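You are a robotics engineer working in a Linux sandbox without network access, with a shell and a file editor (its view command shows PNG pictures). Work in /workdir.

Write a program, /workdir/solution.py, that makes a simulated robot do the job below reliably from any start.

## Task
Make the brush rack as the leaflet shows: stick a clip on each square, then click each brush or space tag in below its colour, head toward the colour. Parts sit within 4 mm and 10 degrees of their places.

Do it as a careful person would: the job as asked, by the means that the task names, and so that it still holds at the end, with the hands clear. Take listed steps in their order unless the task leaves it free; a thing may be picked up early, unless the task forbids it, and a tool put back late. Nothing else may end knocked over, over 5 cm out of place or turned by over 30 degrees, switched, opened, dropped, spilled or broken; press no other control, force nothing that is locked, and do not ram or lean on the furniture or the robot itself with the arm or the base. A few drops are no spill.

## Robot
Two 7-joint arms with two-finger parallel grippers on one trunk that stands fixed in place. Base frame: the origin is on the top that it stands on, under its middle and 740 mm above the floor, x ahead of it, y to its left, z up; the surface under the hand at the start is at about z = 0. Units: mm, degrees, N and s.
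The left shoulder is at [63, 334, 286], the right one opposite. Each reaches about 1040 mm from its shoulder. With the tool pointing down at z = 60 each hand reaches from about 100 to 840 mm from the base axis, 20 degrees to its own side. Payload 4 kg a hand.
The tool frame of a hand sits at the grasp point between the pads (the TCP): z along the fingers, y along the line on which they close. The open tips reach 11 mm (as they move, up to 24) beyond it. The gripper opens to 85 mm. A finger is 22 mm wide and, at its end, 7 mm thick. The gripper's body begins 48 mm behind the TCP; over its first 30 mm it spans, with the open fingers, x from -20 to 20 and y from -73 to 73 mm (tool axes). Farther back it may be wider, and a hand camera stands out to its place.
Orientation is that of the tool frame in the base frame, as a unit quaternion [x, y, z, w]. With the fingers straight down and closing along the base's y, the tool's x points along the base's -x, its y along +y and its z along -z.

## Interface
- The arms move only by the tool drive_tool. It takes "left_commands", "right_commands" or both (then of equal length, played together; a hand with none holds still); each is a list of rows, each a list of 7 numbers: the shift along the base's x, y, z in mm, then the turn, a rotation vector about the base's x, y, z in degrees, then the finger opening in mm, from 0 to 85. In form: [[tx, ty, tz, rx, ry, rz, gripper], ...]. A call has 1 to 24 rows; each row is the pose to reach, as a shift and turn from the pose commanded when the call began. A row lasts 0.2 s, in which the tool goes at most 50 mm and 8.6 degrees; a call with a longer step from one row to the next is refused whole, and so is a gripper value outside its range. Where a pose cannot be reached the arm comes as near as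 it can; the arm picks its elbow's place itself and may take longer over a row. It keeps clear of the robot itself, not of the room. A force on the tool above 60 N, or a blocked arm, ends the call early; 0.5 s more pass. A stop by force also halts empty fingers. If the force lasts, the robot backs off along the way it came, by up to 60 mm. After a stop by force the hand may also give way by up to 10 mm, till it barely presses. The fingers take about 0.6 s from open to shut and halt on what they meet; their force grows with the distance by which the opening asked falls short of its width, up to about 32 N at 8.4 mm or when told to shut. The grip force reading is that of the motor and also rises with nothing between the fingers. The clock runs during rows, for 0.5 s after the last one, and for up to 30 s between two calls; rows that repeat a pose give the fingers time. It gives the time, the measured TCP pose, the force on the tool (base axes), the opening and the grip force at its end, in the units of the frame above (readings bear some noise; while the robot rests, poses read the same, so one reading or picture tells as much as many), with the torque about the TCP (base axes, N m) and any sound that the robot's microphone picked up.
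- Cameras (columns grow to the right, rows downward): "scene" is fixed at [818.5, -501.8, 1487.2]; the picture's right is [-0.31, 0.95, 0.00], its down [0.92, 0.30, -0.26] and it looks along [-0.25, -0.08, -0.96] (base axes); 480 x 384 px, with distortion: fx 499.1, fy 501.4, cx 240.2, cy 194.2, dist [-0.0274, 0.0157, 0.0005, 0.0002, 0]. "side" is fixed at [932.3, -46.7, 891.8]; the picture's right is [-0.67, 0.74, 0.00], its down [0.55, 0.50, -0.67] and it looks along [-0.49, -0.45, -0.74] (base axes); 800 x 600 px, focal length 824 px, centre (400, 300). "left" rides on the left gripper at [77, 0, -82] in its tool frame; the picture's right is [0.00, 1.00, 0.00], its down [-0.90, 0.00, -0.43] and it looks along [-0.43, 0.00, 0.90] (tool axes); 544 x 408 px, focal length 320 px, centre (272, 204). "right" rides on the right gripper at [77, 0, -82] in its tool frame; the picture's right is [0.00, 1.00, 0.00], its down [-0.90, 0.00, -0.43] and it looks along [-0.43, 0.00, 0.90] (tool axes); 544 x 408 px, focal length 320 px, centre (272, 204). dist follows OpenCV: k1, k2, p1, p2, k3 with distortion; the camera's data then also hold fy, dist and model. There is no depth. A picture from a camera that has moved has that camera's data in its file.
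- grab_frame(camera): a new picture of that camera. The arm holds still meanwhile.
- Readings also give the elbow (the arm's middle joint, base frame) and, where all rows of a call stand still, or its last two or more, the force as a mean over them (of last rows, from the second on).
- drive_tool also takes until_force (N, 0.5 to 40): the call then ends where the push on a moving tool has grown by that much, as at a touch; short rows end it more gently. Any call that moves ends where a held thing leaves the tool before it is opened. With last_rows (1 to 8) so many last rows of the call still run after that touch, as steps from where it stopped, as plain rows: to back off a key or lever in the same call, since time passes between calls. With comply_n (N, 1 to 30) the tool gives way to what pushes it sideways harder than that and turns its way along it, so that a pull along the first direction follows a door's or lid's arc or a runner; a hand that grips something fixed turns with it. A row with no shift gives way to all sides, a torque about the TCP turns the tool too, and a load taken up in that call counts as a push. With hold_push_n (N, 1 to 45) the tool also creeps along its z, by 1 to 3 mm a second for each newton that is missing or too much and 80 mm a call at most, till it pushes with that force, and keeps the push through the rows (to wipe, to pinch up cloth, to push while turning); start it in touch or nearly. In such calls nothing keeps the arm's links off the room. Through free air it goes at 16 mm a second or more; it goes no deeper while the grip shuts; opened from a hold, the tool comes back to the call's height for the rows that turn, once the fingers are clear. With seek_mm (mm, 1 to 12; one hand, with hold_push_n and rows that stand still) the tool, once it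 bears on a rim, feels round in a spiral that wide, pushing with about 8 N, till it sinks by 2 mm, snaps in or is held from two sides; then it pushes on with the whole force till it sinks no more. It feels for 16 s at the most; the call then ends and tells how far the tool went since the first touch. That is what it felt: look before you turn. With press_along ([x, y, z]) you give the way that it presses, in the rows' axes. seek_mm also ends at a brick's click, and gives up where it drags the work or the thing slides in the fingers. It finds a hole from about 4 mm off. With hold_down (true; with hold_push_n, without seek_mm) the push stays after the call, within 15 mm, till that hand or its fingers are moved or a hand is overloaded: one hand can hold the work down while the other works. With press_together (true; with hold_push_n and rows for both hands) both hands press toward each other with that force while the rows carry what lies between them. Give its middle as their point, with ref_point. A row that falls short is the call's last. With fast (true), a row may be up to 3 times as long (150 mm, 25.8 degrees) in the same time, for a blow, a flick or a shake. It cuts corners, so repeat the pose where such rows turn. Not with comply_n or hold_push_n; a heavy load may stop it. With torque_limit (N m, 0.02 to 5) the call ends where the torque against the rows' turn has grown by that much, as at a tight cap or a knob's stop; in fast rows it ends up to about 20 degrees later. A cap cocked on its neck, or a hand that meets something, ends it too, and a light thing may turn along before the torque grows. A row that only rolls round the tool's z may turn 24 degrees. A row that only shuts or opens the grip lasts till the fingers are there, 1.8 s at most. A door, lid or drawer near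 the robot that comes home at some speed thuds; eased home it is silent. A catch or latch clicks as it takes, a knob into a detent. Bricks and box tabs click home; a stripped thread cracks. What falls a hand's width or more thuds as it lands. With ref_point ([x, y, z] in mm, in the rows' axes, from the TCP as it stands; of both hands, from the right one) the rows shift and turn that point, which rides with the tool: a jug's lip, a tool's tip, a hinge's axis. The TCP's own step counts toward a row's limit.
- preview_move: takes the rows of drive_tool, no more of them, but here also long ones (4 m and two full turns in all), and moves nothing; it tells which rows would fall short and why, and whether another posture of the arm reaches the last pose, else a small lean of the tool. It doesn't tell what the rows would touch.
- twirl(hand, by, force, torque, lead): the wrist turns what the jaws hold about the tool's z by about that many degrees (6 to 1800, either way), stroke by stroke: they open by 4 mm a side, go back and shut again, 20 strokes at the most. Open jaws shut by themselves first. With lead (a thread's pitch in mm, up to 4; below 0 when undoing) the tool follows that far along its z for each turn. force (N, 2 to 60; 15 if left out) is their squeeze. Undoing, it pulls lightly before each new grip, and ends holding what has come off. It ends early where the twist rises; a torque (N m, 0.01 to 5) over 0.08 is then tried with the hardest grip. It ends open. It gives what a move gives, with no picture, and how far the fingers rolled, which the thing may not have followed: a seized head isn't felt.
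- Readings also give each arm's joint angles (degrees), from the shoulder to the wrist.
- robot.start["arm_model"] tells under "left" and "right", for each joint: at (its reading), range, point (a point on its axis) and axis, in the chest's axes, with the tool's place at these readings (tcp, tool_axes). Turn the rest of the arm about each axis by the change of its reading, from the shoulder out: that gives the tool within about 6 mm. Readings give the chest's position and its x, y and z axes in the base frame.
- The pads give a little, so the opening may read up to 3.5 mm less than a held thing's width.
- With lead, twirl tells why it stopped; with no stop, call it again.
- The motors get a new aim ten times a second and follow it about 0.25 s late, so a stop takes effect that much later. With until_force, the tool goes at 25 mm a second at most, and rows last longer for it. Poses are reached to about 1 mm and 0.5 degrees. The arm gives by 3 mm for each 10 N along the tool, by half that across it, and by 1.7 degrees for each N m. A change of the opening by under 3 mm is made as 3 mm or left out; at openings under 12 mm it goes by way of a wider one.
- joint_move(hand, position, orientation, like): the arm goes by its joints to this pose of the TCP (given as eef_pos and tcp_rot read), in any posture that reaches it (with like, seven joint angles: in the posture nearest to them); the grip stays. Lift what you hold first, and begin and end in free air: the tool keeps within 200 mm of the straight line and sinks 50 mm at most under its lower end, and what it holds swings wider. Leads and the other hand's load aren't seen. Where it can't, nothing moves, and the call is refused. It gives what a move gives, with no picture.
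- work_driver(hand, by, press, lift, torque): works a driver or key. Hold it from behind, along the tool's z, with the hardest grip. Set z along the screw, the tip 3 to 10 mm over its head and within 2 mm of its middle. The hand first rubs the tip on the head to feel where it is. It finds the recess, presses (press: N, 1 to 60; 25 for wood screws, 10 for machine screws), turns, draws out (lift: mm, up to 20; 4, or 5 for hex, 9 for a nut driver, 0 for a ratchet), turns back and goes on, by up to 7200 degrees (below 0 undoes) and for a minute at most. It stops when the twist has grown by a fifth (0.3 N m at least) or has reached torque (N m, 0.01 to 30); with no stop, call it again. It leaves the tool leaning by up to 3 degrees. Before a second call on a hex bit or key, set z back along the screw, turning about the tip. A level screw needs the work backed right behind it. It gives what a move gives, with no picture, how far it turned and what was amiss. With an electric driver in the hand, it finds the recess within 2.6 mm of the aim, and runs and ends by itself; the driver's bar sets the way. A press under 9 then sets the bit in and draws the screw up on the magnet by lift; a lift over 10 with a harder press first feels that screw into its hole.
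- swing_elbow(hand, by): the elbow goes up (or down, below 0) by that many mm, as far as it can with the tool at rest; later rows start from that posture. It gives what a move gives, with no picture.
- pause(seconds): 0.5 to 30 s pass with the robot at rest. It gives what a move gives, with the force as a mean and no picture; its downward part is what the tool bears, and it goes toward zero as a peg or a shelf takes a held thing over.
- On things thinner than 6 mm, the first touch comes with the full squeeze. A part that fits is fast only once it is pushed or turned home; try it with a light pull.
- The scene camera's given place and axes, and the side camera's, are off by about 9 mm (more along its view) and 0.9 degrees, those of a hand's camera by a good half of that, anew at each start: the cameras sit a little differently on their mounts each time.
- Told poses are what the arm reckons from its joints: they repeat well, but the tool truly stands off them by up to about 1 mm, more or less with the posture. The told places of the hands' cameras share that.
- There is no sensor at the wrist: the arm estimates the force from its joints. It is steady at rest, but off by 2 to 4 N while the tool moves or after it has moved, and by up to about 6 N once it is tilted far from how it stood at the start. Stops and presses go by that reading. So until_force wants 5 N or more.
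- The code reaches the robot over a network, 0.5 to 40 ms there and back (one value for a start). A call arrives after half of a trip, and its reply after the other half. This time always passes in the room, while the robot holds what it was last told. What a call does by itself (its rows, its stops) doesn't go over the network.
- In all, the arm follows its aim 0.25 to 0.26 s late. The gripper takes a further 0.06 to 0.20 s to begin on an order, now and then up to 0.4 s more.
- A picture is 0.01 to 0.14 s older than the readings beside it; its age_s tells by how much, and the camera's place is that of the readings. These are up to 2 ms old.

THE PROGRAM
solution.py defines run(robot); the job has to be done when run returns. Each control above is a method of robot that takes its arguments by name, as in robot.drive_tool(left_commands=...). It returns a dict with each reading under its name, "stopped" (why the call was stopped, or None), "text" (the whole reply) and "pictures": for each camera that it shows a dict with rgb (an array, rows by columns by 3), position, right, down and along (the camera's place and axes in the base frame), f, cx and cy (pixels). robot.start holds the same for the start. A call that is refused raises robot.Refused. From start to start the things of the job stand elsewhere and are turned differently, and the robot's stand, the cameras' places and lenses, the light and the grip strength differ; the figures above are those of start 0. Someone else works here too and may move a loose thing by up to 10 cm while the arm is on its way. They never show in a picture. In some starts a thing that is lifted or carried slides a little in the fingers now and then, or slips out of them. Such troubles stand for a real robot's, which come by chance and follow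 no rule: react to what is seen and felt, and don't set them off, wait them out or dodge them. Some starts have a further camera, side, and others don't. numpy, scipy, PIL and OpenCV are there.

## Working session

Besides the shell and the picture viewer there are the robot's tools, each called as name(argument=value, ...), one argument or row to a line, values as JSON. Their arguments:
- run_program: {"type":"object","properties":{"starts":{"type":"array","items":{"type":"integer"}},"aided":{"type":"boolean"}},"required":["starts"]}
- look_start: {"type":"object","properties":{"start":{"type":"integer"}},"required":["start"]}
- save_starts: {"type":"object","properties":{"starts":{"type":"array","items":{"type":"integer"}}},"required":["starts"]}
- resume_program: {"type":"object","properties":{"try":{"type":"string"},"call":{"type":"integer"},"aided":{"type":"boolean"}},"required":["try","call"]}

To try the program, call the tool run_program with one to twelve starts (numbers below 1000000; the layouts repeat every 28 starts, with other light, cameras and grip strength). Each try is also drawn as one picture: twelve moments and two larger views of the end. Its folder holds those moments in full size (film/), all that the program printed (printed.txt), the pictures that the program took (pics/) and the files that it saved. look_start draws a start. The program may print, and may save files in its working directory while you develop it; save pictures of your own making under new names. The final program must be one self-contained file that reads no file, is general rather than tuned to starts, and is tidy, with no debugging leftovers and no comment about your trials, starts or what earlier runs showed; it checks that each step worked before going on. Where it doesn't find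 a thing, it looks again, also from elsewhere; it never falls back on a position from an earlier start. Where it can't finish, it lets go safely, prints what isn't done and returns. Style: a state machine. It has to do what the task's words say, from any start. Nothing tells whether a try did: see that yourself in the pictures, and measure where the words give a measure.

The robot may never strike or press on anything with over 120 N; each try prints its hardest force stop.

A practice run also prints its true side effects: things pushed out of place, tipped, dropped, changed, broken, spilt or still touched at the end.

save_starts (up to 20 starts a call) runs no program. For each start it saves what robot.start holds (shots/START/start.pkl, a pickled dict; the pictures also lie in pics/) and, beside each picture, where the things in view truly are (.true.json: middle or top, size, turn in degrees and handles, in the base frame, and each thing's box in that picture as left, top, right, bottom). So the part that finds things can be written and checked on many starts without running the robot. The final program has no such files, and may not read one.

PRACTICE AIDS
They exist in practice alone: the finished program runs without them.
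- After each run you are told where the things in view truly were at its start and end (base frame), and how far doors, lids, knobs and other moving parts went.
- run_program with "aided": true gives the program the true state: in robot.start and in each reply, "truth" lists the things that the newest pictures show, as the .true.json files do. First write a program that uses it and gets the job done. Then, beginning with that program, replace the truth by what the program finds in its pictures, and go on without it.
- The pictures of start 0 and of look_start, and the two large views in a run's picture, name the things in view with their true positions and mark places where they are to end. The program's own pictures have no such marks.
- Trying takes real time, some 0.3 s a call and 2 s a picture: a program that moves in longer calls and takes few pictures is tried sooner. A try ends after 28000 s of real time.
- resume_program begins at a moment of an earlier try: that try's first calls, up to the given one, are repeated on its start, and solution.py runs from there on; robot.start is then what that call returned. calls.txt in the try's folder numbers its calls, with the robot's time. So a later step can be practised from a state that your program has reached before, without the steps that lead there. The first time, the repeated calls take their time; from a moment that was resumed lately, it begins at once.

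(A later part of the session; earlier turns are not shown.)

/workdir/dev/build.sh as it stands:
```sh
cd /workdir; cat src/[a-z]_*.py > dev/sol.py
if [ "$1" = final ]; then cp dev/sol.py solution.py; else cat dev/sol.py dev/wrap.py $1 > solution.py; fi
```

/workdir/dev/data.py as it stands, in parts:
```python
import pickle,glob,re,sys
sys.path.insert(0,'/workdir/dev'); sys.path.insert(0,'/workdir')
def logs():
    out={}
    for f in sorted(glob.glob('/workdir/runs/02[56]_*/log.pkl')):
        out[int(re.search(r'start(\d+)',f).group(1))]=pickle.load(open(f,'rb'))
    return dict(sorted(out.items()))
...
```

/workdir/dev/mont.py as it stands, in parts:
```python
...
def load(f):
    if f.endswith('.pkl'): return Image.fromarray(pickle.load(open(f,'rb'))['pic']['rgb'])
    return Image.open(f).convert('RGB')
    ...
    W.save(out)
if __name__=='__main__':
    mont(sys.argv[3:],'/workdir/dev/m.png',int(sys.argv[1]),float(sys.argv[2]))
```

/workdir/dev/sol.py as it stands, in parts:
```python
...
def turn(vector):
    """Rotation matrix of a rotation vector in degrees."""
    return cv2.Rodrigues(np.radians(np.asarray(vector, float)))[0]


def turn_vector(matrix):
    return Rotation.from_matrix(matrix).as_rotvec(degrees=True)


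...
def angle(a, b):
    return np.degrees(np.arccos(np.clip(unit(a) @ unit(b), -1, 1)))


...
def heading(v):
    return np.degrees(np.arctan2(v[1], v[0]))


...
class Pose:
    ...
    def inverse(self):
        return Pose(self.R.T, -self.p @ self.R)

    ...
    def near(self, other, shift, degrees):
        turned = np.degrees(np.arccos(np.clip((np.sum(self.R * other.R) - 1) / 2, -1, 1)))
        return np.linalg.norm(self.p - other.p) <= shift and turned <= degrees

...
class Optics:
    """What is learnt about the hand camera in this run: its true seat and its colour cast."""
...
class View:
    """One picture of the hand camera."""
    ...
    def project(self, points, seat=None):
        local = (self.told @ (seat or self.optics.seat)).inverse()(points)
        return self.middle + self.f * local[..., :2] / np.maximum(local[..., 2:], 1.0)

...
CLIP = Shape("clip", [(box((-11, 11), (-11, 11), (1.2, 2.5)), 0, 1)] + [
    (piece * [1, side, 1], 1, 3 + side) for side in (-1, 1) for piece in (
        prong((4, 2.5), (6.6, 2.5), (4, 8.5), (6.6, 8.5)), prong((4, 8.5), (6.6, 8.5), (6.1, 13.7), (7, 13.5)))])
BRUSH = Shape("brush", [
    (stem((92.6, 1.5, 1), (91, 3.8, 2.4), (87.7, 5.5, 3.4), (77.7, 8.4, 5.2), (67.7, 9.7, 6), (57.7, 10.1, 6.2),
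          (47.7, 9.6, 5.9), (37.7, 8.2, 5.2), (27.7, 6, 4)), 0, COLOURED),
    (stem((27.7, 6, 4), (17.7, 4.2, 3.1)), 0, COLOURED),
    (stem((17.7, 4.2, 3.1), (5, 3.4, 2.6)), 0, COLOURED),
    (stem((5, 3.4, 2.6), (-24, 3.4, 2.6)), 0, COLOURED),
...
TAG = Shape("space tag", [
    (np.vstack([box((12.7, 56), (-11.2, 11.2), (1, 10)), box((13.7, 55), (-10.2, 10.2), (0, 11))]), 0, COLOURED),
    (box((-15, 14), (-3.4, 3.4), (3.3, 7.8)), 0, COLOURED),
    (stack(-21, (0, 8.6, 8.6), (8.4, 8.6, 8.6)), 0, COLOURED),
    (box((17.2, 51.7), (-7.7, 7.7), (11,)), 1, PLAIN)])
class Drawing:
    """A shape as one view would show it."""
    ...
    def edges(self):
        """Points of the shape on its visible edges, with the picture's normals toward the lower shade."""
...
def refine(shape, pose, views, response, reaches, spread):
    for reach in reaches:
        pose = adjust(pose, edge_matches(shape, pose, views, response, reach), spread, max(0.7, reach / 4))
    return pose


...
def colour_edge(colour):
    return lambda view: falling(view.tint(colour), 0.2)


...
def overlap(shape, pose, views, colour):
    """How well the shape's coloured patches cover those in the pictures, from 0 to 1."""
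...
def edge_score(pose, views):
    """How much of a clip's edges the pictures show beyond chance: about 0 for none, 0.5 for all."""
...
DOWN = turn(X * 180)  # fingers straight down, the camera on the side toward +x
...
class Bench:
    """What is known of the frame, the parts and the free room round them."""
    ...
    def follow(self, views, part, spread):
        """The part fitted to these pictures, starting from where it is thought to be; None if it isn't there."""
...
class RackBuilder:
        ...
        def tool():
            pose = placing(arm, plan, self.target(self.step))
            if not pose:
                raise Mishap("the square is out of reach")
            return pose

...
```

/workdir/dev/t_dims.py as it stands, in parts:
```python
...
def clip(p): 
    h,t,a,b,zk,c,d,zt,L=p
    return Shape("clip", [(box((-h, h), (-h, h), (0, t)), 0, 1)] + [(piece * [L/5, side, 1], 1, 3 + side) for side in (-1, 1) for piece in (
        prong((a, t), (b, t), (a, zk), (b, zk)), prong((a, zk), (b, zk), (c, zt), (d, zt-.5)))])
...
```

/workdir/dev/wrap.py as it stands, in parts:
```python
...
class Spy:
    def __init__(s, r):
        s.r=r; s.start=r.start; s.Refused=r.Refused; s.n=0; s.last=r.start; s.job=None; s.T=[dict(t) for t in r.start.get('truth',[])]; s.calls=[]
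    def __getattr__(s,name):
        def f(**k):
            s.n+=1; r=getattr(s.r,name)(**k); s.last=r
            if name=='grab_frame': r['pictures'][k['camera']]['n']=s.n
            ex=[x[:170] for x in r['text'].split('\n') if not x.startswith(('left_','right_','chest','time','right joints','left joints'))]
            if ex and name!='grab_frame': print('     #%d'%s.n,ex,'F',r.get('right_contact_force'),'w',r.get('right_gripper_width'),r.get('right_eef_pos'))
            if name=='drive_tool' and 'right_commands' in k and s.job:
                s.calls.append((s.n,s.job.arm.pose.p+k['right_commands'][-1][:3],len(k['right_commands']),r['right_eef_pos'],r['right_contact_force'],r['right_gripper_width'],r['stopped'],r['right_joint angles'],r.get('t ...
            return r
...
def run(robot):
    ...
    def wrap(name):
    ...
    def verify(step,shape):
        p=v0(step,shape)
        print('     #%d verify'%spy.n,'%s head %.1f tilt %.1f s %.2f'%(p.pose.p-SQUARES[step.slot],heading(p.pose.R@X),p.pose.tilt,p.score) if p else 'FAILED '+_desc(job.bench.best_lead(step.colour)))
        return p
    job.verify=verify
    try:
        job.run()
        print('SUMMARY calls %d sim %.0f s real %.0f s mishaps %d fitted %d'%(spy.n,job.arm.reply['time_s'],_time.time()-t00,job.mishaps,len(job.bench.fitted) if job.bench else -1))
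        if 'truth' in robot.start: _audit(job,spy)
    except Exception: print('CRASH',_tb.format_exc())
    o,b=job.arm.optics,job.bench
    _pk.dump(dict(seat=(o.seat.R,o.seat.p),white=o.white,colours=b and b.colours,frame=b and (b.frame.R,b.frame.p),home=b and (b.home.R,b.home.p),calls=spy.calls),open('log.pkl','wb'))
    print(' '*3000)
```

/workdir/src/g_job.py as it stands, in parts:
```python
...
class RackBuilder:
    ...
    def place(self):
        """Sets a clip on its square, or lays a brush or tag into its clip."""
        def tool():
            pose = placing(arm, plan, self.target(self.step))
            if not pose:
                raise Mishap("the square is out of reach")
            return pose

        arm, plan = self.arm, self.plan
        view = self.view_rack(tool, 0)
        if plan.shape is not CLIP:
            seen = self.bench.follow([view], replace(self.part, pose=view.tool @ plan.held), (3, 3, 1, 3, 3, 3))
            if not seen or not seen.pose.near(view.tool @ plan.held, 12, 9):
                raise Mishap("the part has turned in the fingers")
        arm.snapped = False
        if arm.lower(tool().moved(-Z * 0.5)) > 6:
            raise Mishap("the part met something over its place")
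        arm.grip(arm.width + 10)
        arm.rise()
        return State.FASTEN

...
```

```bash
cd /workdir && cut -c1-280 runs/028_start0/printed.txt | sed -n 151,215p; echo ...; tail -8 runs/028_start0/printed.txt | cut -c1-900
```

```text
#531 t758 INSPECT (7, 7)
     lead brush at [ 390.3 -359.7] head -120 tilt 0 z 8.7 s 1.00 -> brush at [ 389.9 -360.1] head -120 tilt 0 z 8.0 s 0.86 | true tag [528.0, -396.0, 14.0] yaw -94.0 tilt 0
#535 t763 GRASP (7, 7)
     hold 0 direct [ -10.   320.2   33.5    0.     0.  -109.6] askew [-0. -0.] w 19.2 pred [ 390.  -360.    66.8] 0 | true tag [528.0, -396.0, 14.0] yaw -94.0 tilt 0
#540 t774 PLACE (7, 7)
#545 t784 FASTEN (7, 7)
     #547 verify [ 1.1 -1.   2.5] head -0.0 tilt 1.0 s 0.84
     #557 ['heard: snap'] F [-3.0, 1.6, 18.5] w 0.0 [323.2, -494.5, 49.6]
     #569 verify [ 0.8 -1.5  2.3] head 0.3 tilt 1.7 s 0.83
#569 t808 INSPECT (1, 1)
     lead space tag at [ 526.2 -395.9] head 175 tilt 0 z 8.0 s 0.81 -> space tag at [ 527.1 -396.6] head 176 tilt 0 z 8.0 s 0.80 | true tag [528.0, -396.0, 14.0] yaw -94.0 tilt 0
#573 t815 GRASP (1, 1)
     hold 0 direct [ -8.3 451.1  33.7   0.   -0.    4.6] askew [-0.  0.] w 22.1 pred [ 527.  -396.6   66.2] 0 | true tag [527.0, -396.0, 66.0] yaw -94.0 tilt 0
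#578 t824 PLACE (1, 1)
#583 t835 FASTEN (1, 1)
     #585 verify [-1.2 -0.3  2.2] head 1.9 tilt 3.9 s 0.85
     #592 ['heard: snap'] F [-3.7, 2.2, 7.9] w 0.0 [323.1, -763.5, 52.1]
     #604 verify [-0.9 -0.8  2.1] head 3.0 tilt 5.0 s 0.83
#604 t856 INSPECT (4, 4)
     lead space tag at [ 445.8 -971.6] head 86 tilt 0 z 8.0 s 0.85 -> space tag at [ 447.1 -973.5] head 86 tilt 0 z 8.0 s 0.84 | true tag [447.0, -973.0, 14.0] yaw 176.0 tilt 0
#608 t862 GRASP (4, 4)
     hold 0 rough [-58.1 734.5  34.2  -2.9  -4.1 -35.9] askew [0. 0.] w 22.1 pred [ 447.1 -973.8   66.1] 0 | true tag [447.0, -974.0, 66.0] yaw 176.0 tilt 0
#613 t872 SET_ASIDE (4, 4)
#617 t882 INSPECT (4, 4)
     lead space tag at [ 353.1 -909.9] head -30 tilt 0 z 8.0 s 1.00 -> space tag at [ 353.7 -910.1] head -30 tilt 0 z 8.0 s 0.80 | true tag [354.0, -910.0, 14.0] yaw 60.0 tilt 0
#621 t889 GRASP (4, 4)
     hold 0 direct [-62.2 667.7  33.7   0.    0.   32. ] askew [-0. -0.] w 22.1 pred [ 354.  -910.2   66.1] 0 | true tag [354.0, -909.0, 66.0] yaw 60.0 tilt 0
#626 t898 PLACE (4, 4)
place, the brush or tag of square 5: the part has turned in the fingers
#628 t900 RECOVER (4, 4)
#628 t900 SET_ASIDE (4, 4)
#632 t909 INSPECT (4, 4)
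     lead space tag at [ 390.4 -379.7] head -0 tilt 0 z 8.0 s 1.00 -> space tag at [ 390.4 -379.7] head 0 tilt 0 z 8.0 s 0.81 | true tag [391.0, -380.0, 14.0] yaw 90.0 tilt 0
#636 t913 GRASP (4, 4)
     hold 0 direct [ -8.  354.8  33.7   0.    0.    8.3] askew [-0. -0.] w 22.1 pred [ 390.5 -379.7   66.1] 0 | true tag [390.0, -379.0, 66.0] yaw 90.0 tilt 0
#641 t922 PLACE (4, 4)
place, the brush or tag of square 5: the part has turned in the fingers
#643 t924 RECOVER (4, 4)
#643 t924 SET_ASIDE (4, 4)
#647 t934 INSPECT (4, 4)
     lead space tag at [ 390.4 -379.7] head -0 tilt 0 z 8.0 s 1.00 -> space tag at [ 389.9 -379.9] head -0 tilt 0 z 8.0 s 0.81 | true tag [390.0, -380.0, 14.0] yaw 90.0 tilt 0
#651 t938 GRASP (4, 4)
     hold 0 direct [ -8.1 354.3  33.7   0.    0.    7.9] askew [ 0. -0.] w 22.1 pred [ 390.5 -379.9   66.1] 0 | true tag [390.0, -380.0, 66.0] yaw 90.0 tilt 0
#656 t946 PLACE (4, 4)
place, the brush or tag of square 5: the part has turned in the fingers
#658 t948 RECOVER (4, 4)
#658 t948 SET_ASIDE (4, 4)
#662 t957 INSPECT (4, 4)
     lead space tag at [ 390.4 -379.7] head 0 tilt 0 z 8.0 s 1.00 -> space tag at [ 389.7 -380.4] head 0 tilt 0 z 8.0 s 0.81 | true tag [390.0, -380.0, 14.0] yaw 90.0 tilt 0
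#666 t961 GRASP (4, 4)
     hold 0 direct [ -8.1 354.1  33.7  -0.    0.    8.6] askew [-0. -0.] w 22.1 pred [ 389.8 -380.4   66. ] 0 | true tag [390.0, -381.0, 66.0] yaw 90.0 tilt 0
#671 t970 PLACE (4, 4)
place, the brush or tag of square 5: the part has turned in the fingers
#673 t972 RECOVER (4, 4)
#673 t972 SET_ASIDE (4, 4)
#677 t980 INSPECT (4, 4)
     lead space tag at [ 390.4 -379.7] head 0 tilt 0 z 8.0 s 1.00 -> space tag at [ 390.4 -380.4] head 0 tilt 0 z 8.0 s 0.80 | true tag [391.0, -380.0, 14.0] yaw 90.0 tilt 0
#681 t984 GRASP (4, 4)
     hold 0 direct [ -8.1 354.8  33.7   0.    0.    8.2] askew [-0. -0.] w 22.1 pred [ 390.6 -380.4   66.1] 0 | true tag [391.0, -380.0, 66.0] yaw 90.0 tilt 0
#686 t993 PLACE (4, 4)
place, the brush or tag of square 5: the part has turned in the fingers
#688 t996 RECOVER (4, 4)
#688 t996 SET_ASIDE (4, 4)
#692 t1005 INSPECT (4, 4)
     lead space tag at [ 390.4 -379.7] head 0 tilt 0 z 8.0 s 1.00 -> space tag at [ 390.8 -380.3] head 0 tilt 0 z 8.0 s 0.81 | true tag [391.0, -381.0, 14.0] yaw 90.0 tilt 0
...
     #856 verify [ 0.7 -1.5  2.2] head 0.4 tilt 1.9 s 0.83
#856 t1259 FINISH (4, 4)
Not done: the brush or tag of square 5
SUMMARY calls 857 sim 1262 s real 1202 s mishaps 15 fitted 15
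BEFORE [('brush', 0, -3.0, 0.5, 29.0, 1.0, 0), ('brush', 2, -4.0, -0.5, 29.0, -1.0, 0), ('brush', 3, -4.0, -0.5, 29.0, 0.0, 0), ('brush', 5, -5.0, -0.5, 29.0, 0.0, 0), ('brush', 6, -6.0, -0.5, 29.0, 0.0, 0), ('clip', 0, -21.0, 0.5, 24.0, 181.0, 0), ('clip', 1, -22.0, 0.5, 24.0, 181.0, 0), ('clip', 2, -22.0, -0.5, 24.0, 0.0, 0), ('clip', 3, -22.0, -0.5, 24.0, 181.0, 0), ('clip', 4, -21.0, -0.5, 24.0, 1.0, 0), ('clip', 5, -23.0, -0.5, 24.0, 1.0, 0), ('clip', 6, -24.0, -0.5, 24.0, 2.0, 0), ('clip', 7, -23.0, -0.5, 24.0, 1.0, 0), ('tag', 1, -9.0, 0.5, 23.0, 1.0, 0), ('tag', 10, 61.0, -21.5, 14.0, 0.0, 0)]
AUDIT before n=15 bad=[('tag', 10, 61.0, -21.5, 14.0, 0.0, 0)]
AUDIT after n=15 bad=[('tag', 9, 64.7, 21.4, 14.0, -1.0, 0)]
                                                                                                                                                                                                                                                                                                                                                                                                                                                                                                                                                                                                                                                                                                                                                                                                                                                                                                                                    
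```

```bash
cd /workdir && ls runs/028_start0/pics | grep right.png | tr '\n' ' ' | cut -c1-3000; echo; grep -n grab runs/028_start0/calls.txt | wc -l; ls runs/028_start0/pics | grep right.png | wc -l; sed -n 620,632p runs/028_start0/calls.txt; cat runs/028_start0/pics/005_right.json
```

```text
000_right.png 005_right.png 007_right.png 009_right.png 012_right.png 014_right.png 018_right.png 021_right.png 023_right.png 026_right.png 028_right.png 031_right.png 033_right.png 036_right.png 039_right.png 041_right.png 044_right.png 050_right.png 056_right.png 070_right.png 073_right.png 075_right.png 078_right.png 084_right.png 090_right.png 103_right.png 105_right.png 107_right.png 110_right.png 121_right.png 123_right.png 126_right.png 132_right.png 137_right.png 150_right.png 153_right.png 155_right.png 157_right.png 163_right.png 169_right.png 182_right.png 184_right.png 186_right.png 188_right.png 199_right.png 201_right.png 203_right.png 209_right.png 214_right.png 226_right.png 228_right.png 230_right.png 232_right.png 238_right.png 243_right.png 255_right.png 257_right.png 259_right.png 262_right.png 267_right.png 272_right.png 284_right.png 286_right.png 288_right.png 290_right.png 296_right.png 301_right.png 313_right.png 315_right.png 317_right.png 319_right.png 329_right.png 331_right.png 333_right.png 339_right.png 344_right.png 369_right.png 371_right.png 373_right.png 375_right.png 385_right.png 387_right.png 389_right.png 395_right.png 400_right.png 422_right.png 424_right.png 426_right.png 428_right.png 430_right.png 432_right.png 434_right.png 440_right.png 445_right.png 467_right.png 469_right.png 471_right.png 473_right.png 483_right.png 485_right.png 487_right.png 492_right.png 497_right.png 518_right.png 520_right.png 522_right.png 524_right.png 534_right.png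 536_right.png 538_right.png 543_right.png 548_right.png 569_right.png 571_right.png 573_right.png 575_right.png 585_right.png 587_right.png 589_right.png 594_right.png 599_right.png 622_right.png 624_right.png 626_right.png 628_right.png 633_right.png 639_right.png 658_right.png 660_right.png 662_right.png 664_right.png 674_right.png 676_right.png 678_right.png 683_right.png 689_right.png 691_right.png 693_right.png 698_right.png 705_right.png 707_right.png 709_right.png 714_right.png 720_right.png 722_right.png 724_right.png 729_right.png 736_right.png 738_right.png 740_right.png 745_right.png 751_right.png 753_right.png 755_right.png 760_right.png 767_right.png 769_right.png 771_right.png 776_right.png 782_right.png 784_right.png 786_right.png 791_right.png 797_right.png 799_right.png 801_right.png 807_right.png 813_right.png 815_right.png 817_right.png 822_right.png 828_right.png 830_right.png 832_right.png 837_right.png 844_right.png 846_right.png 848_right.png 853_right.png 859_right.png 861_right.png 863_right.png 868_right.png 874_right.png 876_right.png 878_right.png 884_right.png 890_right.png 892_right.png 894_right.png 899_right.png 905_right.png 907_right.png 909_right.png 911_right.png 913_right.png 915_right.png 917_right.png 920_right.png 933_right.png 

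201
200
620 888.8 s drive_tool
621 888.8 s grab_frame
622 891.3 s drive_tool
623 891.3 s grab_frame
624 895.0 s drive_tool
625 896.1 s drive_tool
626 897.6 s drive_tool
627 900.1 s drive_tool
628 900.1 s grab_frame
629 902.4 s drive_tool
630 906.1 s drive_tool
631 907.2 s drive_tool
632 908.7 s drive_tool
{"position": [315.9, -635.9, 387.8], "right": [-0.7676, -0.6409, -0.0001], "down": [-0.6409, 0.7675, -0.006], "along": [0.0039, -0.0045, -1.0], "f": 319.5, "cx": 272.0, "cy": 204.0, "age_s": 0.031}
```

```bash
cd /workdir && cat dev/data.py; cat dev/mont.py; cat > dev/runlog.py <<'E'
import glob, json, pickle, re, sys, os
import numpy as np, cv2
sys.path.insert(0,'/workdir/dev')
from sol import *
from mont import mont
np.set_printoptions(precision=2, suppress=True, linewidth=200)
class Run:
    def __init__(s,n):
        s.dir=glob.glob('/workdir/runs/%03d_*'%n)[0]
        s.log=pickle.load(open(s.dir+'/log.pkl','rb'))
        s.optics=Optics(); s.optics.seat=Pose(*s.log['seat']); s.optics.white=s.log['white']
        s.colours=s.log['colours']
        if s.log['frame']: s.frame=Pose(*s.log['frame']); s.home=Pose(*s.log['home'])
        grabs=[int(l.split()[0]) for l in open(s.dir+'/calls.txt') if 'grab_frame' in l]
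        pics=sorted((p for p in glob.glob(s.dir+'/pics/*.png') if not os.path.basename(p).startswith('000')),key=lambda p:int(os.path.basename(p).split('_')[0]))
        s.pics=dict(zip(grabs,pics)); s.calls={c[0]:c for c in s.log['calls']}
    def before(s,call):
        return s.calls[max(k for k in s.calls if k<=call)]
    def view(s,call):
        p=s.pics[call]; d=json.load(open(p[:-4]+'.json')); d['rgb']=cv2.imread(p)[:,:,::-1].copy(); d['n']=call
        return View(d,s.optics,s.before(call)[5])
    def truth(s,call):
        return s.calls[min(k for k in s.calls if k>=call)][8]
    def show(s,a,b,cols=4,scale=0.7):
        ims=[]
        for k,p in s.pics.items():
            if a<=k<=b:
                im=cv2.imread(p); cv2.putText(im,'#%d'%k,(4,20),0,0.7,(0,255,255),2); ims.append(im)
        sheet(ims,cols,scale)
def sheet(ims,cols=4,scale=1.0,out='/workdir/dev/m.png'):
    h=max(i.shape[0] for i in ims); w=max(i.shape[1] for i in ims)
    rows=(len(ims)+cols-1)//cols; M=np.zeros((rows*h,min(cols,len(ims))*w,3),np.uint8)
    for k,i in enumerate(ims): M[k//cols*h:k//cols*h+i.shape[0],k%cols*w:k%cols*w+i.shape[1]]=i
    cv2.imwrite(out,cv2.resize(M,None,fx=scale,fy=scale,interpolation=cv2.INTER_AREA if scale<1 else cv2.INTER_CUBIC))
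def draw(view,parts,zoom=2,around=None,half=80):
    im=cv2.resize(view.picture['rgb'][:,:,::-1].copy(),None,fx=zoom,fy=zoom,interpolation=cv2.INTER_CUBIC)
    for (shape,pose),col in zip(parts,[(0,0,255),(0,255,255),(255,0,255),(0,255,0)]*10):
        pts,_=Drawing(shape,pose,view).edges()
        for u,v in (view.project(pose(pts))+0.5)*zoom-0.5 if len(pts) else []: cv2.circle(im,(int(round(u)),int(round(v))),1,col,-1)
    if around is not None:
        u,v=np.clip(view.project(around),half,np.array(view.shape[::-1])-half).astype(int)*zoom
        im=im[v-half*zoom:v+half*zoom,u-half*zoom:u+half*zoom].copy()
    cv2.putText(im,'#%s'%view.picture.get('n',''),(4,16),0,0.5,(0,255,255),1)
    return im
if __name__=='__main__':
    a=sys.argv; Run(int(a[1])).show(int(a[2]),int(a[3]),*( [int(a[4]),float(a[5])] if len(a)>4 else []))
E
cd dev; cat > t1.py <<'E'
from runlog import *
R=Run(28); b=Bench(R.frame,R.colours,np.zeros(3)); ims=[]
for call,shape,c,x in ((628,TAG,4,34),(580,TAG,1,34),(542,BRUSH,7,47.7),(394,BRUSH,3,47.7)):
    v=R.view(call); held=Pose(DOWN,np.array([x,0,25.7])).inverse()
    for f in (0,180):
        held=Pose(turn(Z*f)@DOWN,np.array([x,0,25.7])).inverse()
        p=v.tool@held
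        if abs(heading(p.R@X))<20: break
    q=refine(shape,p,[v],colour_edge(R.colours[c]),(14,8,4,3,2),(3,3,1,3,3,3))
    print(call,overlap(shape,p,[v],R.colours[c]),overlap(shape,q,[v],R.colours[c]),q.p-p.p,turn_vector(q.R@p.R.T))
    ims.append(draw(v,[(shape,p),(shape,q)]))
sheet(ims,2,0.75)
E
python t1.py
```

```text
import pickle,glob,re,sys
sys.path.insert(0,'/workdir/dev'); sys.path.insert(0,'/workdir')
def logs():
    out={}
    for f in sorted(glob.glob('/workdir/runs/02[56]_*/log.pkl')):
        out[int(re.search(r'start(\d+)',f).group(1))]=pickle.load(open(f,'rb'))
    return dict(sorted(out.items()))
def calibrated():
    import sol
    C=pickle.load(open('/workdir/dev/cal.pkl','rb')); out={}
    for s,d in logs().items():
        c=C[s]; op=sol.Optics(); op.seat=sol.Pose(c[0],c[1]); op.white=c[2]; op.colours=c[5]
        V=[]
        for e in d['log']:
            v=sol.View(e['pic'],op,85); v.tag=e['tag']
            if v.tag.startswith('near'):
                g=v.ground(v.middle,14); v.t=min([t for t in d['T'] if t['name']==v.tag[5:]],key=lambda t:sol.apart(g,sol.np.array(t['centre'])))
            V.append(v)
        out[s]=dict(op=op,frame=sol.Pose(c[3],c[4]),V=V,T=d['T'])
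    return out
def overlay(v,items,half=None,sc=3,centre=None):
    import sol,cv2,numpy as np
    im=cv2.resize(v.picture['rgb'],None,fx=sc,fy=sc,interpolation=cv2.INTER_CUBIC)
    for shape,pose in items:
        P,N=sol.Drawing(shape,pose,v).edges()
        if len(P):
            for q in (v.project(pose(P))+.5)*sc: cv2.circle(im,(int(q[0]),int(q[1])),1,(255,0,255) if shape.name=='clip' else (255,255,255),-1)
    if half:
        c=(v.project(items[0][1](items[0][0].middle) if centre is None else centre)*sc).astype(int); h=int(half*sc); im=cv2.getRectSubPix(im,(2*h,2*h),(float(c[0]),float(c[1])))
    return im
import sys,pickle
from PIL import Image, ImageDraw
def load(f):
    if f.endswith('.pkl'): return Image.fromarray(pickle.load(open(f,'rb'))['pic']['rgb'])
    return Image.open(f).convert('RGB')
def mont(fs,out,cols=3,sc=1):
    ims=[load(f) if isinstance(f,str) else Image.fromarray(f) for f in fs]
    ims=[i.resize((int(i.width*sc),int(i.height*sc)),Image.LANCZOS) for i in ims]
    w=max(i.width for i in ims);h=max(i.height for i in ims)
    W=Image.new('RGB',(w*cols,h*((len(ims)+cols-1)//cols)))
    for k,i in enumerate(ims):
        if isinstance(fs[k],str): ImageDraw.Draw(i).text((2,2),fs[k].split('/')[-1],fill=(255,255,0))
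        W.paste(i,((k%cols)*w,(k//cols)*h))
    W.save(out)
if __name__=='__main__':
    mont(sys.argv[3:],'/workdir/dev/m.png',int(sys.argv[1]),float(sys.argv[2]))
628 0.4131408661025386 0.4168336673346693 [-2.19 -0.1  -2.48] [0.14 1.65 0.29]
580 0.817784001400315 0.8765254845656856 [-1.1  -0.03  0.32] [0.16 0.05 0.06]
542 0.7724812292648856 0.8027588677893228 [-1.58 -0.09 -0.11] [1.27 1.25 0.29]
394 0.6449954086317723 0.6557835820895522 [-1.11  0.65 -0.56] [ 1.92  0.84 -0.33]
```

View /workdir/dev/m.png

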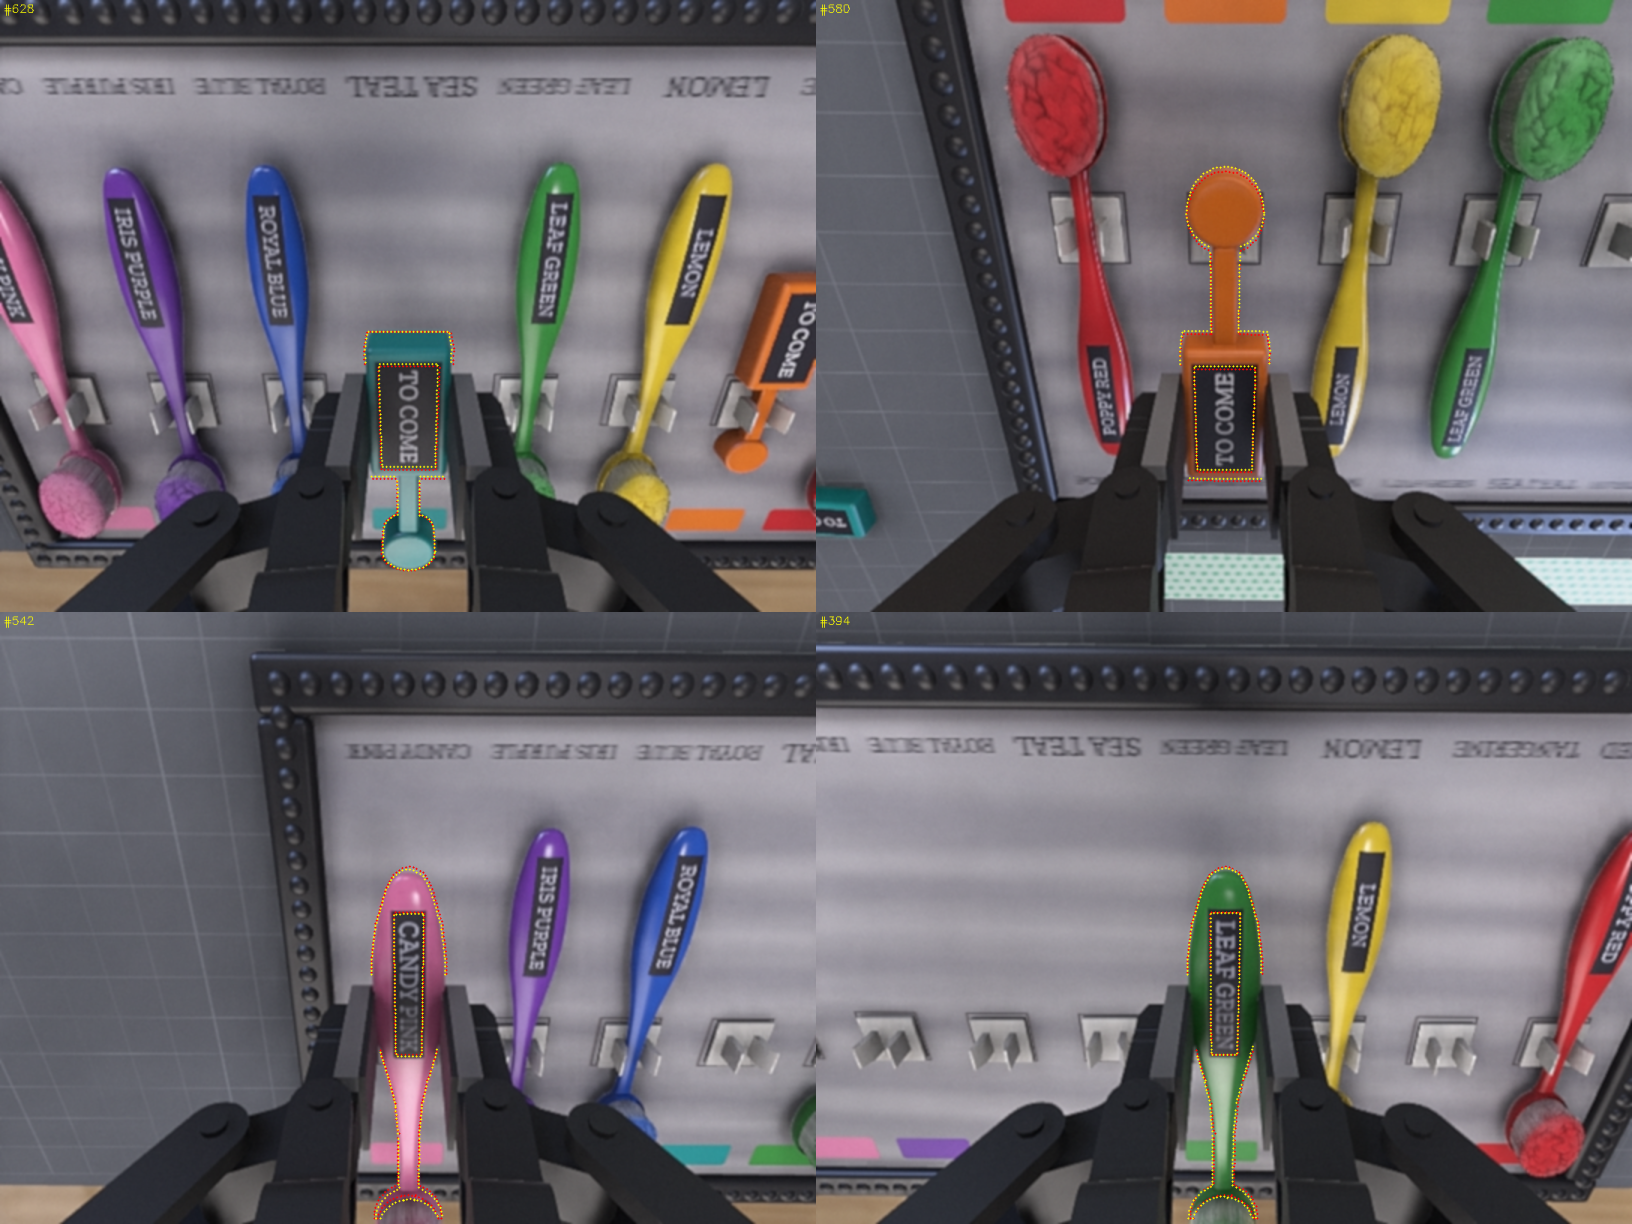

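```bash
cd /workdir/dev; cat > t1.py <<'E'
from runlog import *
R=Run(28); ims=[]
for call in (40,68,108,136,177,204,231,258):
    v=R.view(call)
    held=Pose(turn(Z*90)@DOWN,np.array([0,0,29.0])).inverse()
    p=v.tool@held
    q=refine(CLIP,p,[v],any_edge,(8,4,3,2),(3,3,1,3,3,3))
    print(call,edge_score(p,[v]),edge_score(q,[v]),(q.p-p.p)@v.tool.R,turn_vector(q.R@p.R.T)@v.tool.R)
    ims.append(draw(v,[(CLIP,p),(CLIP,q)] if call>100 else [],3,p.p,64))
sheet(ims,4,1)
E
python t1.py
```

```text
40 0.19175696980009754 0.18852346164517328 [-2.97 -1.03  5.03] [-2.4   3.09  3.61]
68 0.11589153049015559 0.19613245692687184 [-4.66  0.04  6.88] [-0.2  -2.39 -0.8 ]
108 0.13891452270474533 0.22483941615518718 [-5.53  0.4   8.  ] [-0.05 -1.65 -0.26]
136 0.16429305123109866 0.2163632365760826 [-2.73 -0.87  4.48] [-1.21 -1.98  3.45]
177 0.16550085267223755 0.1917421758026492 [-5.36  0.46  6.26] [-0.01 -4.62 -0.54]
204 0.15875596335223383 0.227019558283912 [-5.43  0.28  7.87] [-0.19 -1.59 -0.33]
231 0.1712021487253462 0.17524777864914157 [-4.98 -0.42  6.57] [ 0.82  0.9  -0.92]
258 0.1512855737497101 0.16397488481072112 [-4.78 -0.62  5.11] [ 0.69 -3.43 -1.66]
```

View /workdir/dev/m.png

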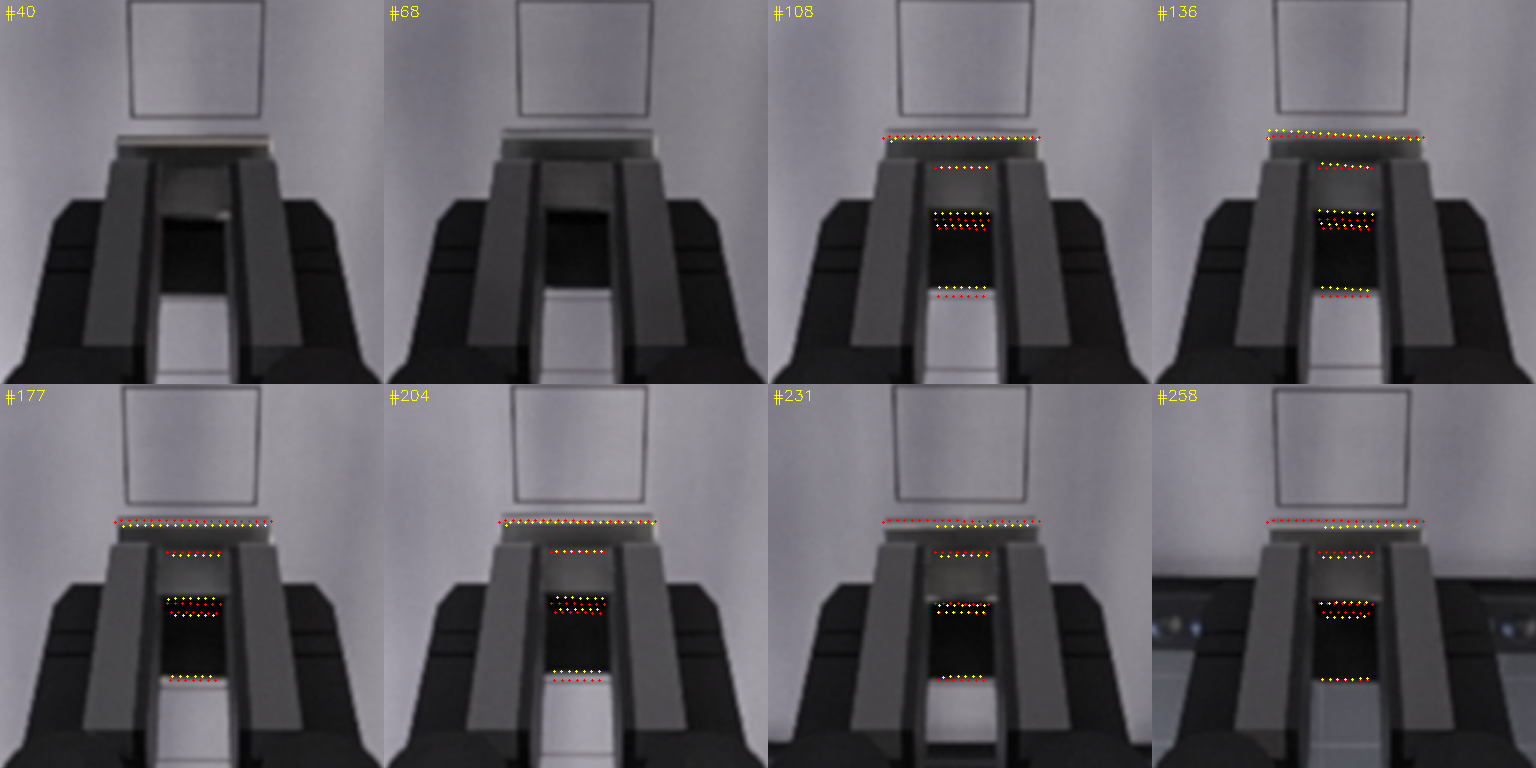

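```bash
cd /workdir && python - <<'E'
p='src/g_job.py'; s=open(p).read()
s=s.replace('''            seen = self.bench.follow([view], replace(self.part, pose=view.tool @ plan.held), (3, 3, 1, 3, 3, 3))
            if not seen or not seen.pose.near(view.tool @ plan.held, 12, 9):
''','''            seen = refine(plan.shape, view.tool @ plan.held, [view], colour_edge(self.bench.colours[self.step.colour]),
                          (14, 8, 4, 3, 2), (3, 3, 1, 3, 3, 3))
            if not seen.near(view.tool @ plan.held, 12, 9):
''')
open(p,'w').write(s)
p='dev/wrap.py'; s=open(p).read()
s=s.replace("s.n+=1; r=getattr(s.r,name)(**k); s.last=r","s.n+=1; t0=_time.time(); r=getattr(s.r,name)(**k); s.last=r; s.spent[name]=s.spent.get(name,0)+round(_time.time()-t0,2); s.watch(r)")
s=s.replace("s.calls=[]\n","""s.calls=[]; s.spent={}; s.inhand=None; s.where={}
    def watch(s,r):
        if not r.get('truth') or 'right_eef_pos' not in r: return
        T=[t for t in r['truth'] if 'centre' in t]
        tool=Pose(Rotation.from_quat(r['right_tcp_rot']).as_matrix(),np.array(r['right_eef_pos']))
        t=min(T,key=lambda t:np.linalg.norm(np.array(t['centre'])-tool(Z*20))+(0 if s.job and s.job.plan and s.job.plan.shape.name in t['name'] else 1000))
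        if s.job and s.job.arm.load is not None and s.job.step.colour!=7:
            now=(tool.inverse()(t['centre']),t['tilt'],angle(tool.R@Z,-Z))
            if s.inhand is None: s.inhand=s.pre
            if s.inhand is not None and (np.linalg.norm(now[0]-s.inhand[0])>2 or (abs(now[1]-s.inhand[1])>2 and abs(now[2]-s.inhand[2])<1.5)):
                print('     #%d SLID'%s.n,now[0]-s.inhand[0],'tilt',s.inhand[1],'->',now[1],'w',r['right_gripper_width']); s.inhand=now
        else: s.inhand=None; s.pre=(tool.inverse()(t['centre']),t['tilt'],angle(tool.R@Z,-Z))
""",1)
s=s.replace("        if 'truth' in robot.start: _audit","        print('SPENT',{k:round(v) for k,v in spy.spent.items()})\n        if 'truth' in robot.start: _audit")
open(p,'w').write(s)
E
sh dev/build.sh
```

```text
(no output)
```

run_program(
  starts=[5,13,21,24],
  aided=true,
)

```text
start 5: the program ran to its end; ended at 1011 s after 683 calls; force stops 0; side effects: none; picture: runs/029_start5/film.png
truly, at the start (base frame, mm): beaded brush frame middle [332.0, -650.0, 15.0], turned 90.0 degrees; adhesive brush clip middle [393.0, -1035.0, 15.0], turned 169.0 degrees; adhesive brush clip middle [530.0, -887.0, 15.0], turned -165.0 degrees; adhesive brush clip middle [557.0, -710.0, 11.0], turned -5.0 degrees; adhesive brush clip middle [508.0, -518.0, 15.0], turned -175.0 degrees; adhesive brush clip middle [517.0, -421.0, 15.0], turned 127.0 degrees; adhesive brush clip middle [512.0, -556.0, 15.0], turned -83.0 degrees; adhesive brush clip middle [507.0, -259.0, 15.0], turned 34.0 degrees; adhesive brush clip middle [348.0, -338.0, 15.0], turned 62.0 degrees; ink brush middle [279.0, -293.0, 20.0], turned 87.0 degrees; space tag middle [515.0, -342.0, 14.0], turned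 -91.0 degrees; ink brush middle [249.0, -987.0, 20.0], turned -144.0 degrees; ink brush middle [210.0, -380.0, 17.0], turned 76.0 degrees; space tag middle [341.0, -943.0, 14.0], turned -14.0 degrees; ink brush middle [476.0, -1069.0, 19.0], turned -24.0 degrees; ink brush middle [300.0, -238.0, 20.0], turned -93.0 degrees
truly, at the end (base frame, mm): beaded brush frame middle [335.0, -649.0, 15.0], turned 90.0 degrees; adhesive brush clip middle [313.0, -671.0, 24.0], turned 90.0 degrees; adhesive brush clip middle [314.0, -762.0, 24.0], turned 91.0 degrees; adhesive brush clip middle [313.0, -582.0, 24.0], turned -89.0 degrees; adhesive brush clip middle [313.0, -536.0, 24.0], turned 91.0 degrees; adhesive brush clip middle [315.0, -626.0, 24.0], turned 90.0 degrees; adhesive brush clip middle [312.0, -492.0, 24.0], turned -89.0 degrees; adhesive brush clip middle [314.0, -716.0, 24.0], turned -90.0 degrees; adhesive brush clip middle [314.0, -805.0, 24.0], turned -89.0 degrees; ink brush middle [332.0, -805.0, 29.0], turned 91.0 degrees; space tag middle [327.0, -762.0, 23.0], turned 89.0 degrees; ink brush middle [332.0, -716.0, 29.0], turned 90.0 degrees; ink brush middle [331.0, -671.0, 29.0], turned 91.0 degrees; space tag middle [328.0, -626.0, 23.0], turned 90.0 degrees; ink brush middle [331.0, -581.0, 29.0], turned 91.0 degrees; ink brush middle [330.0, -536.0, 29.0], turned 90.0 degrees

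start 13: the program ran to its end; ended at 1620 s after 1178 calls; force stops 0; side effects: none; picture: runs/029_start13/film.png
truly, at the start (base frame, mm): beaded brush frame middle [332.0, -650.0, 15.0], turned 90.0 degrees; adhesive brush clip middle [440.0, -1072.0, 15.0], turned -147.0 degrees; adhesive brush clip middle [485.0, -1045.0, 15.0], turned 60.0 degrees; adhesive brush clip middle [538.0, -481.0, 15.0], turned -169.0 degrees; adhesive brush clip middle [484.0, -587.0, 15.0], turned -83.0 degrees; adhesive brush clip middle [542.0, -840.0, 15.0], turned -48.0 degrees; adhesive brush clip middle [274.0, -374.0, 15.0], turned 48.0 degrees; adhesive brush clip middle [529.0, -565.0, 15.0], turned -54.0 degrees; adhesive brush clip middle [475.0, -293.0, 15.0], turned 46.0 degrees; ink brush middle [315.0, -281.0, 20.0], turned 87.0 degrees; space tag middle [438.0, -351.0, 14.0], turned 86.0 degrees; ink brush middle [315.0, -961.0, 20.0], turned 88.0 degrees; ink brush middle [368.0, -238.0, 20.0], turned -92.0 degrees; space tag middle [507.0, -962.0, 14.0], turned 128.0 degrees; ink brush middle [323.0, -1081.0, 17.0], turned 121.0 degrees; ink brush middle [194.0, -336.0, 12.0], turned 179.0 degrees
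truly, at the end (base frame, mm): beaded brush frame middle [335.0, -652.0, 15.0], turned 90.0 degrees; adhesive brush clip middle [314.0, -720.0, 24.0], turned -90.0 degrees; adhesive brush clip middle [313.0, -809.0, 24.0], turned -89.0 degrees; adhesive brush clip middle [313.0, -585.0, 24.0], turned 90.0 degrees; adhesive brush clip middle [313.0, -494.0, 24.0], turned -89.0 degrees; adhesive brush clip middle [312.0, -630.0, 24.0], turned -91.0 degrees; adhesive brush clip middle [313.0, -674.0, 24.0], turned -90.0 degrees; adhesive brush clip middle [313.0, -539.0, 24.0], turned -90.0 degrees; adhesive brush clip middle [313.0, -766.0, 24.0], turned -90.0 degrees; ink brush middle [331.0, -808.0, 29.0], turned 91.0 degrees; space tag middle [326.0, -765.0, 23.0], turned 91.0 degrees; ink brush middle [332.0, -720.0, 29.0], turned 90.0 degrees; ink brush middle [331.0, -675.0, 29.0], turned 89.0 degrees; space tag middle [326.0, -630.0, 23.0], turned 88.0 degrees; ink brush middle [331.0, -585.0, 29.0], turned 90.0 degrees; ink brush middle [331.0, -539.0, 29.0], turned 90.0 degrees

start 21: the program ran to its end; ended at 996 s after 692 calls; force stops 0; side effects: none; picture: runs/029_start21/film.png
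truly, at the start (base frame, mm): beaded brush frame middle [330.0, -651.0, 15.0], turned 91.0 degrees; adhesive brush clip middle [452.0, -902.0, 15.0], turned 89.0 degrees; adhesive brush clip middle [557.0, -662.0, 11.0], turned 164.0 degrees; adhesive brush clip middle [480.0, -521.0, 15.0], turned 123.0 degrees; adhesive brush clip middle [425.0, -415.0, 15.0], turned 150.0 degrees; adhesive brush clip middle [480.0, -843.0, 15.0], turned 163.0 degrees; adhesive brush clip middle [505.0, -425.0, 15.0], turned 143.0 degrees; adhesive brush clip middle [530.0, -588.0, 15.0], turned -16.0 degrees; adhesive brush clip middle [549.0, -437.0, 12.0], turned -21.0 degrees; ink brush middle [316.0, -287.0, 20.0], turned -80.0 degrees; space tag middle [463.0, -310.0, 14.0], turned 140.0 degrees; ink brush middle [384.0, -948.0, 20.0], turned -96.0 degrees; ink brush middle [305.0, -402.0, 20.0], turned 89.0 degrees; space tag middle [374.0, -1089.0, 11.0], turned 74.0 degrees; ink brush middle [200.0, -1095.0, 6.0], turned -139.0 degrees; ink brush middle [300.0, -341.0, 20.0], turned 93.0 degrees
truly, at the end (base frame, mm): beaded brush frame middle [332.0, -650.0, 15.0], turned 90.0 degrees; adhesive brush clip middle [311.0, -719.0, 24.0], turned 91.0 degrees; adhesive brush clip middle [308.0, -495.0, 24.0], turned 91.0 degrees; adhesive brush clip middle [309.0, -538.0, 24.0], turned 90.0 degrees; adhesive brush clip middle [311.0, -808.0, 24.0], turned 91.0 degrees; adhesive brush clip middle [309.0, -673.0, 24.0], turned 90.0 degrees; adhesive brush clip middle [311.0, -764.0, 24.0], turned 90.0 degrees; adhesive brush clip middle [309.0, -584.0, 24.0], turned -89.0 degrees; adhesive brush clip middle [310.0, -631.0, 24.0], turned -90.0 degrees; ink brush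 middle [328.0, -809.0, 29.0], turned 88.0 degrees; space tag middle [324.0, -763.0, 23.0], turned 91.0 degrees; ink brush middle [328.0, -718.0, 29.0], turned 92.0 degrees; ink brush middle [327.0, -673.0, 29.0], turned 92.0 degrees; space tag middle [323.0, -631.0, 23.0], turned 89.0 degrees; ink brush middle [327.0, -584.0, 29.0], turned 91.0 degrees; ink brush middle [327.0, -538.0, 29.0], turned 90.0 degrees

start 24: the program ran to its end; ended at 1527 s after 953 calls; force stops 0; side effects: none; picture: runs/029_start24/film.png
truly, at the start (base frame, mm): beaded brush frame middle [332.0, -700.0, 15.0], turned 90.0 degrees; adhesive brush clip middle [447.0, -944.0, 15.0], turned 8.0 degrees; adhesive brush clip middle [530.0, -1076.0, 15.0], turned -101.0 degrees; adhesive brush clip middle [512.0, -736.0, 15.0], turned -63.0 degrees; adhesive brush clip middle [517.0, -475.0, 15.0], turned -57.0 degrees; adhesive brush clip middle [484.0, -679.0, 15.0], turned -110.0 degrees; adhesive brush clip middle [559.0, -347.0, 11.0], turned 75.0 degrees; adhesive brush clip middle [500.0, -614.0, 15.0], turned 50.0 degrees; adhesive brush clip middle [380.0, -282.0, 15.0], turned -136.0 degrees; ink brush middle [315.0, -331.0, 20.0], turned 87.0 degrees; space tag middle [466.0, -332.0, 14.0], turned 69.0 degrees; ink brush middle [170.0, -1028.0, 16.0], turned -90.0 degrees; ink brush middle [310.0, -451.0, 20.0], turned 88.0 degrees; space tag middle [506.0, -914.0, 14.0], turned 157.0 degrees; ink brush middle [209.0, -1118.0, 18.0], turned -48.0 degrees; ink brush middle [194.0, -344.0, 12.0], turned 1.0 degrees
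truly, at the end (base frame, mm): beaded brush frame middle [331.0, -699.0, 15.0], turned 90.0 degrees; adhesive brush clip middle [308.0, -767.0, 24.0], turned -89.0 degrees; adhesive brush clip middle [310.0, -857.0, 24.0], turned -90.0 degrees; adhesive brush clip middle [309.0, -632.0, 24.0], turned -90.0 degrees; adhesive brush clip middle [309.0, -722.0, 24.0], turned -90.0 degrees; adhesive brush clip middle [309.0, -586.0, 24.0], turned -90.0 degrees; adhesive brush clip middle [309.0, -678.0, 24.0], turned -90.0 degrees; adhesive brush clip middle [308.0, -542.0, 24.0], turned -89.0 degrees; adhesive brush clip middle [310.0, -813.0, 24.0], turned 90.0 degrees; ink brush middle [328.0, -858.0, 29.0], turned 88.0 degrees; space tag middle [323.0, -813.0, 23.0], turned 90.0 degrees; ink brush middle [326.0, -767.0, 29.0], turned 90.0 degrees; ink brush middle [327.0, -722.0, 29.0], turned 91.0 degrees; space tag middle [322.0, -678.0, 23.0], turned 90.0 degrees; ink brush middle [326.0, -632.0, 29.0], turned 90.0 degrees; ink brush middle [327.0, -586.0, 29.0], turned 90.0 degrees
```

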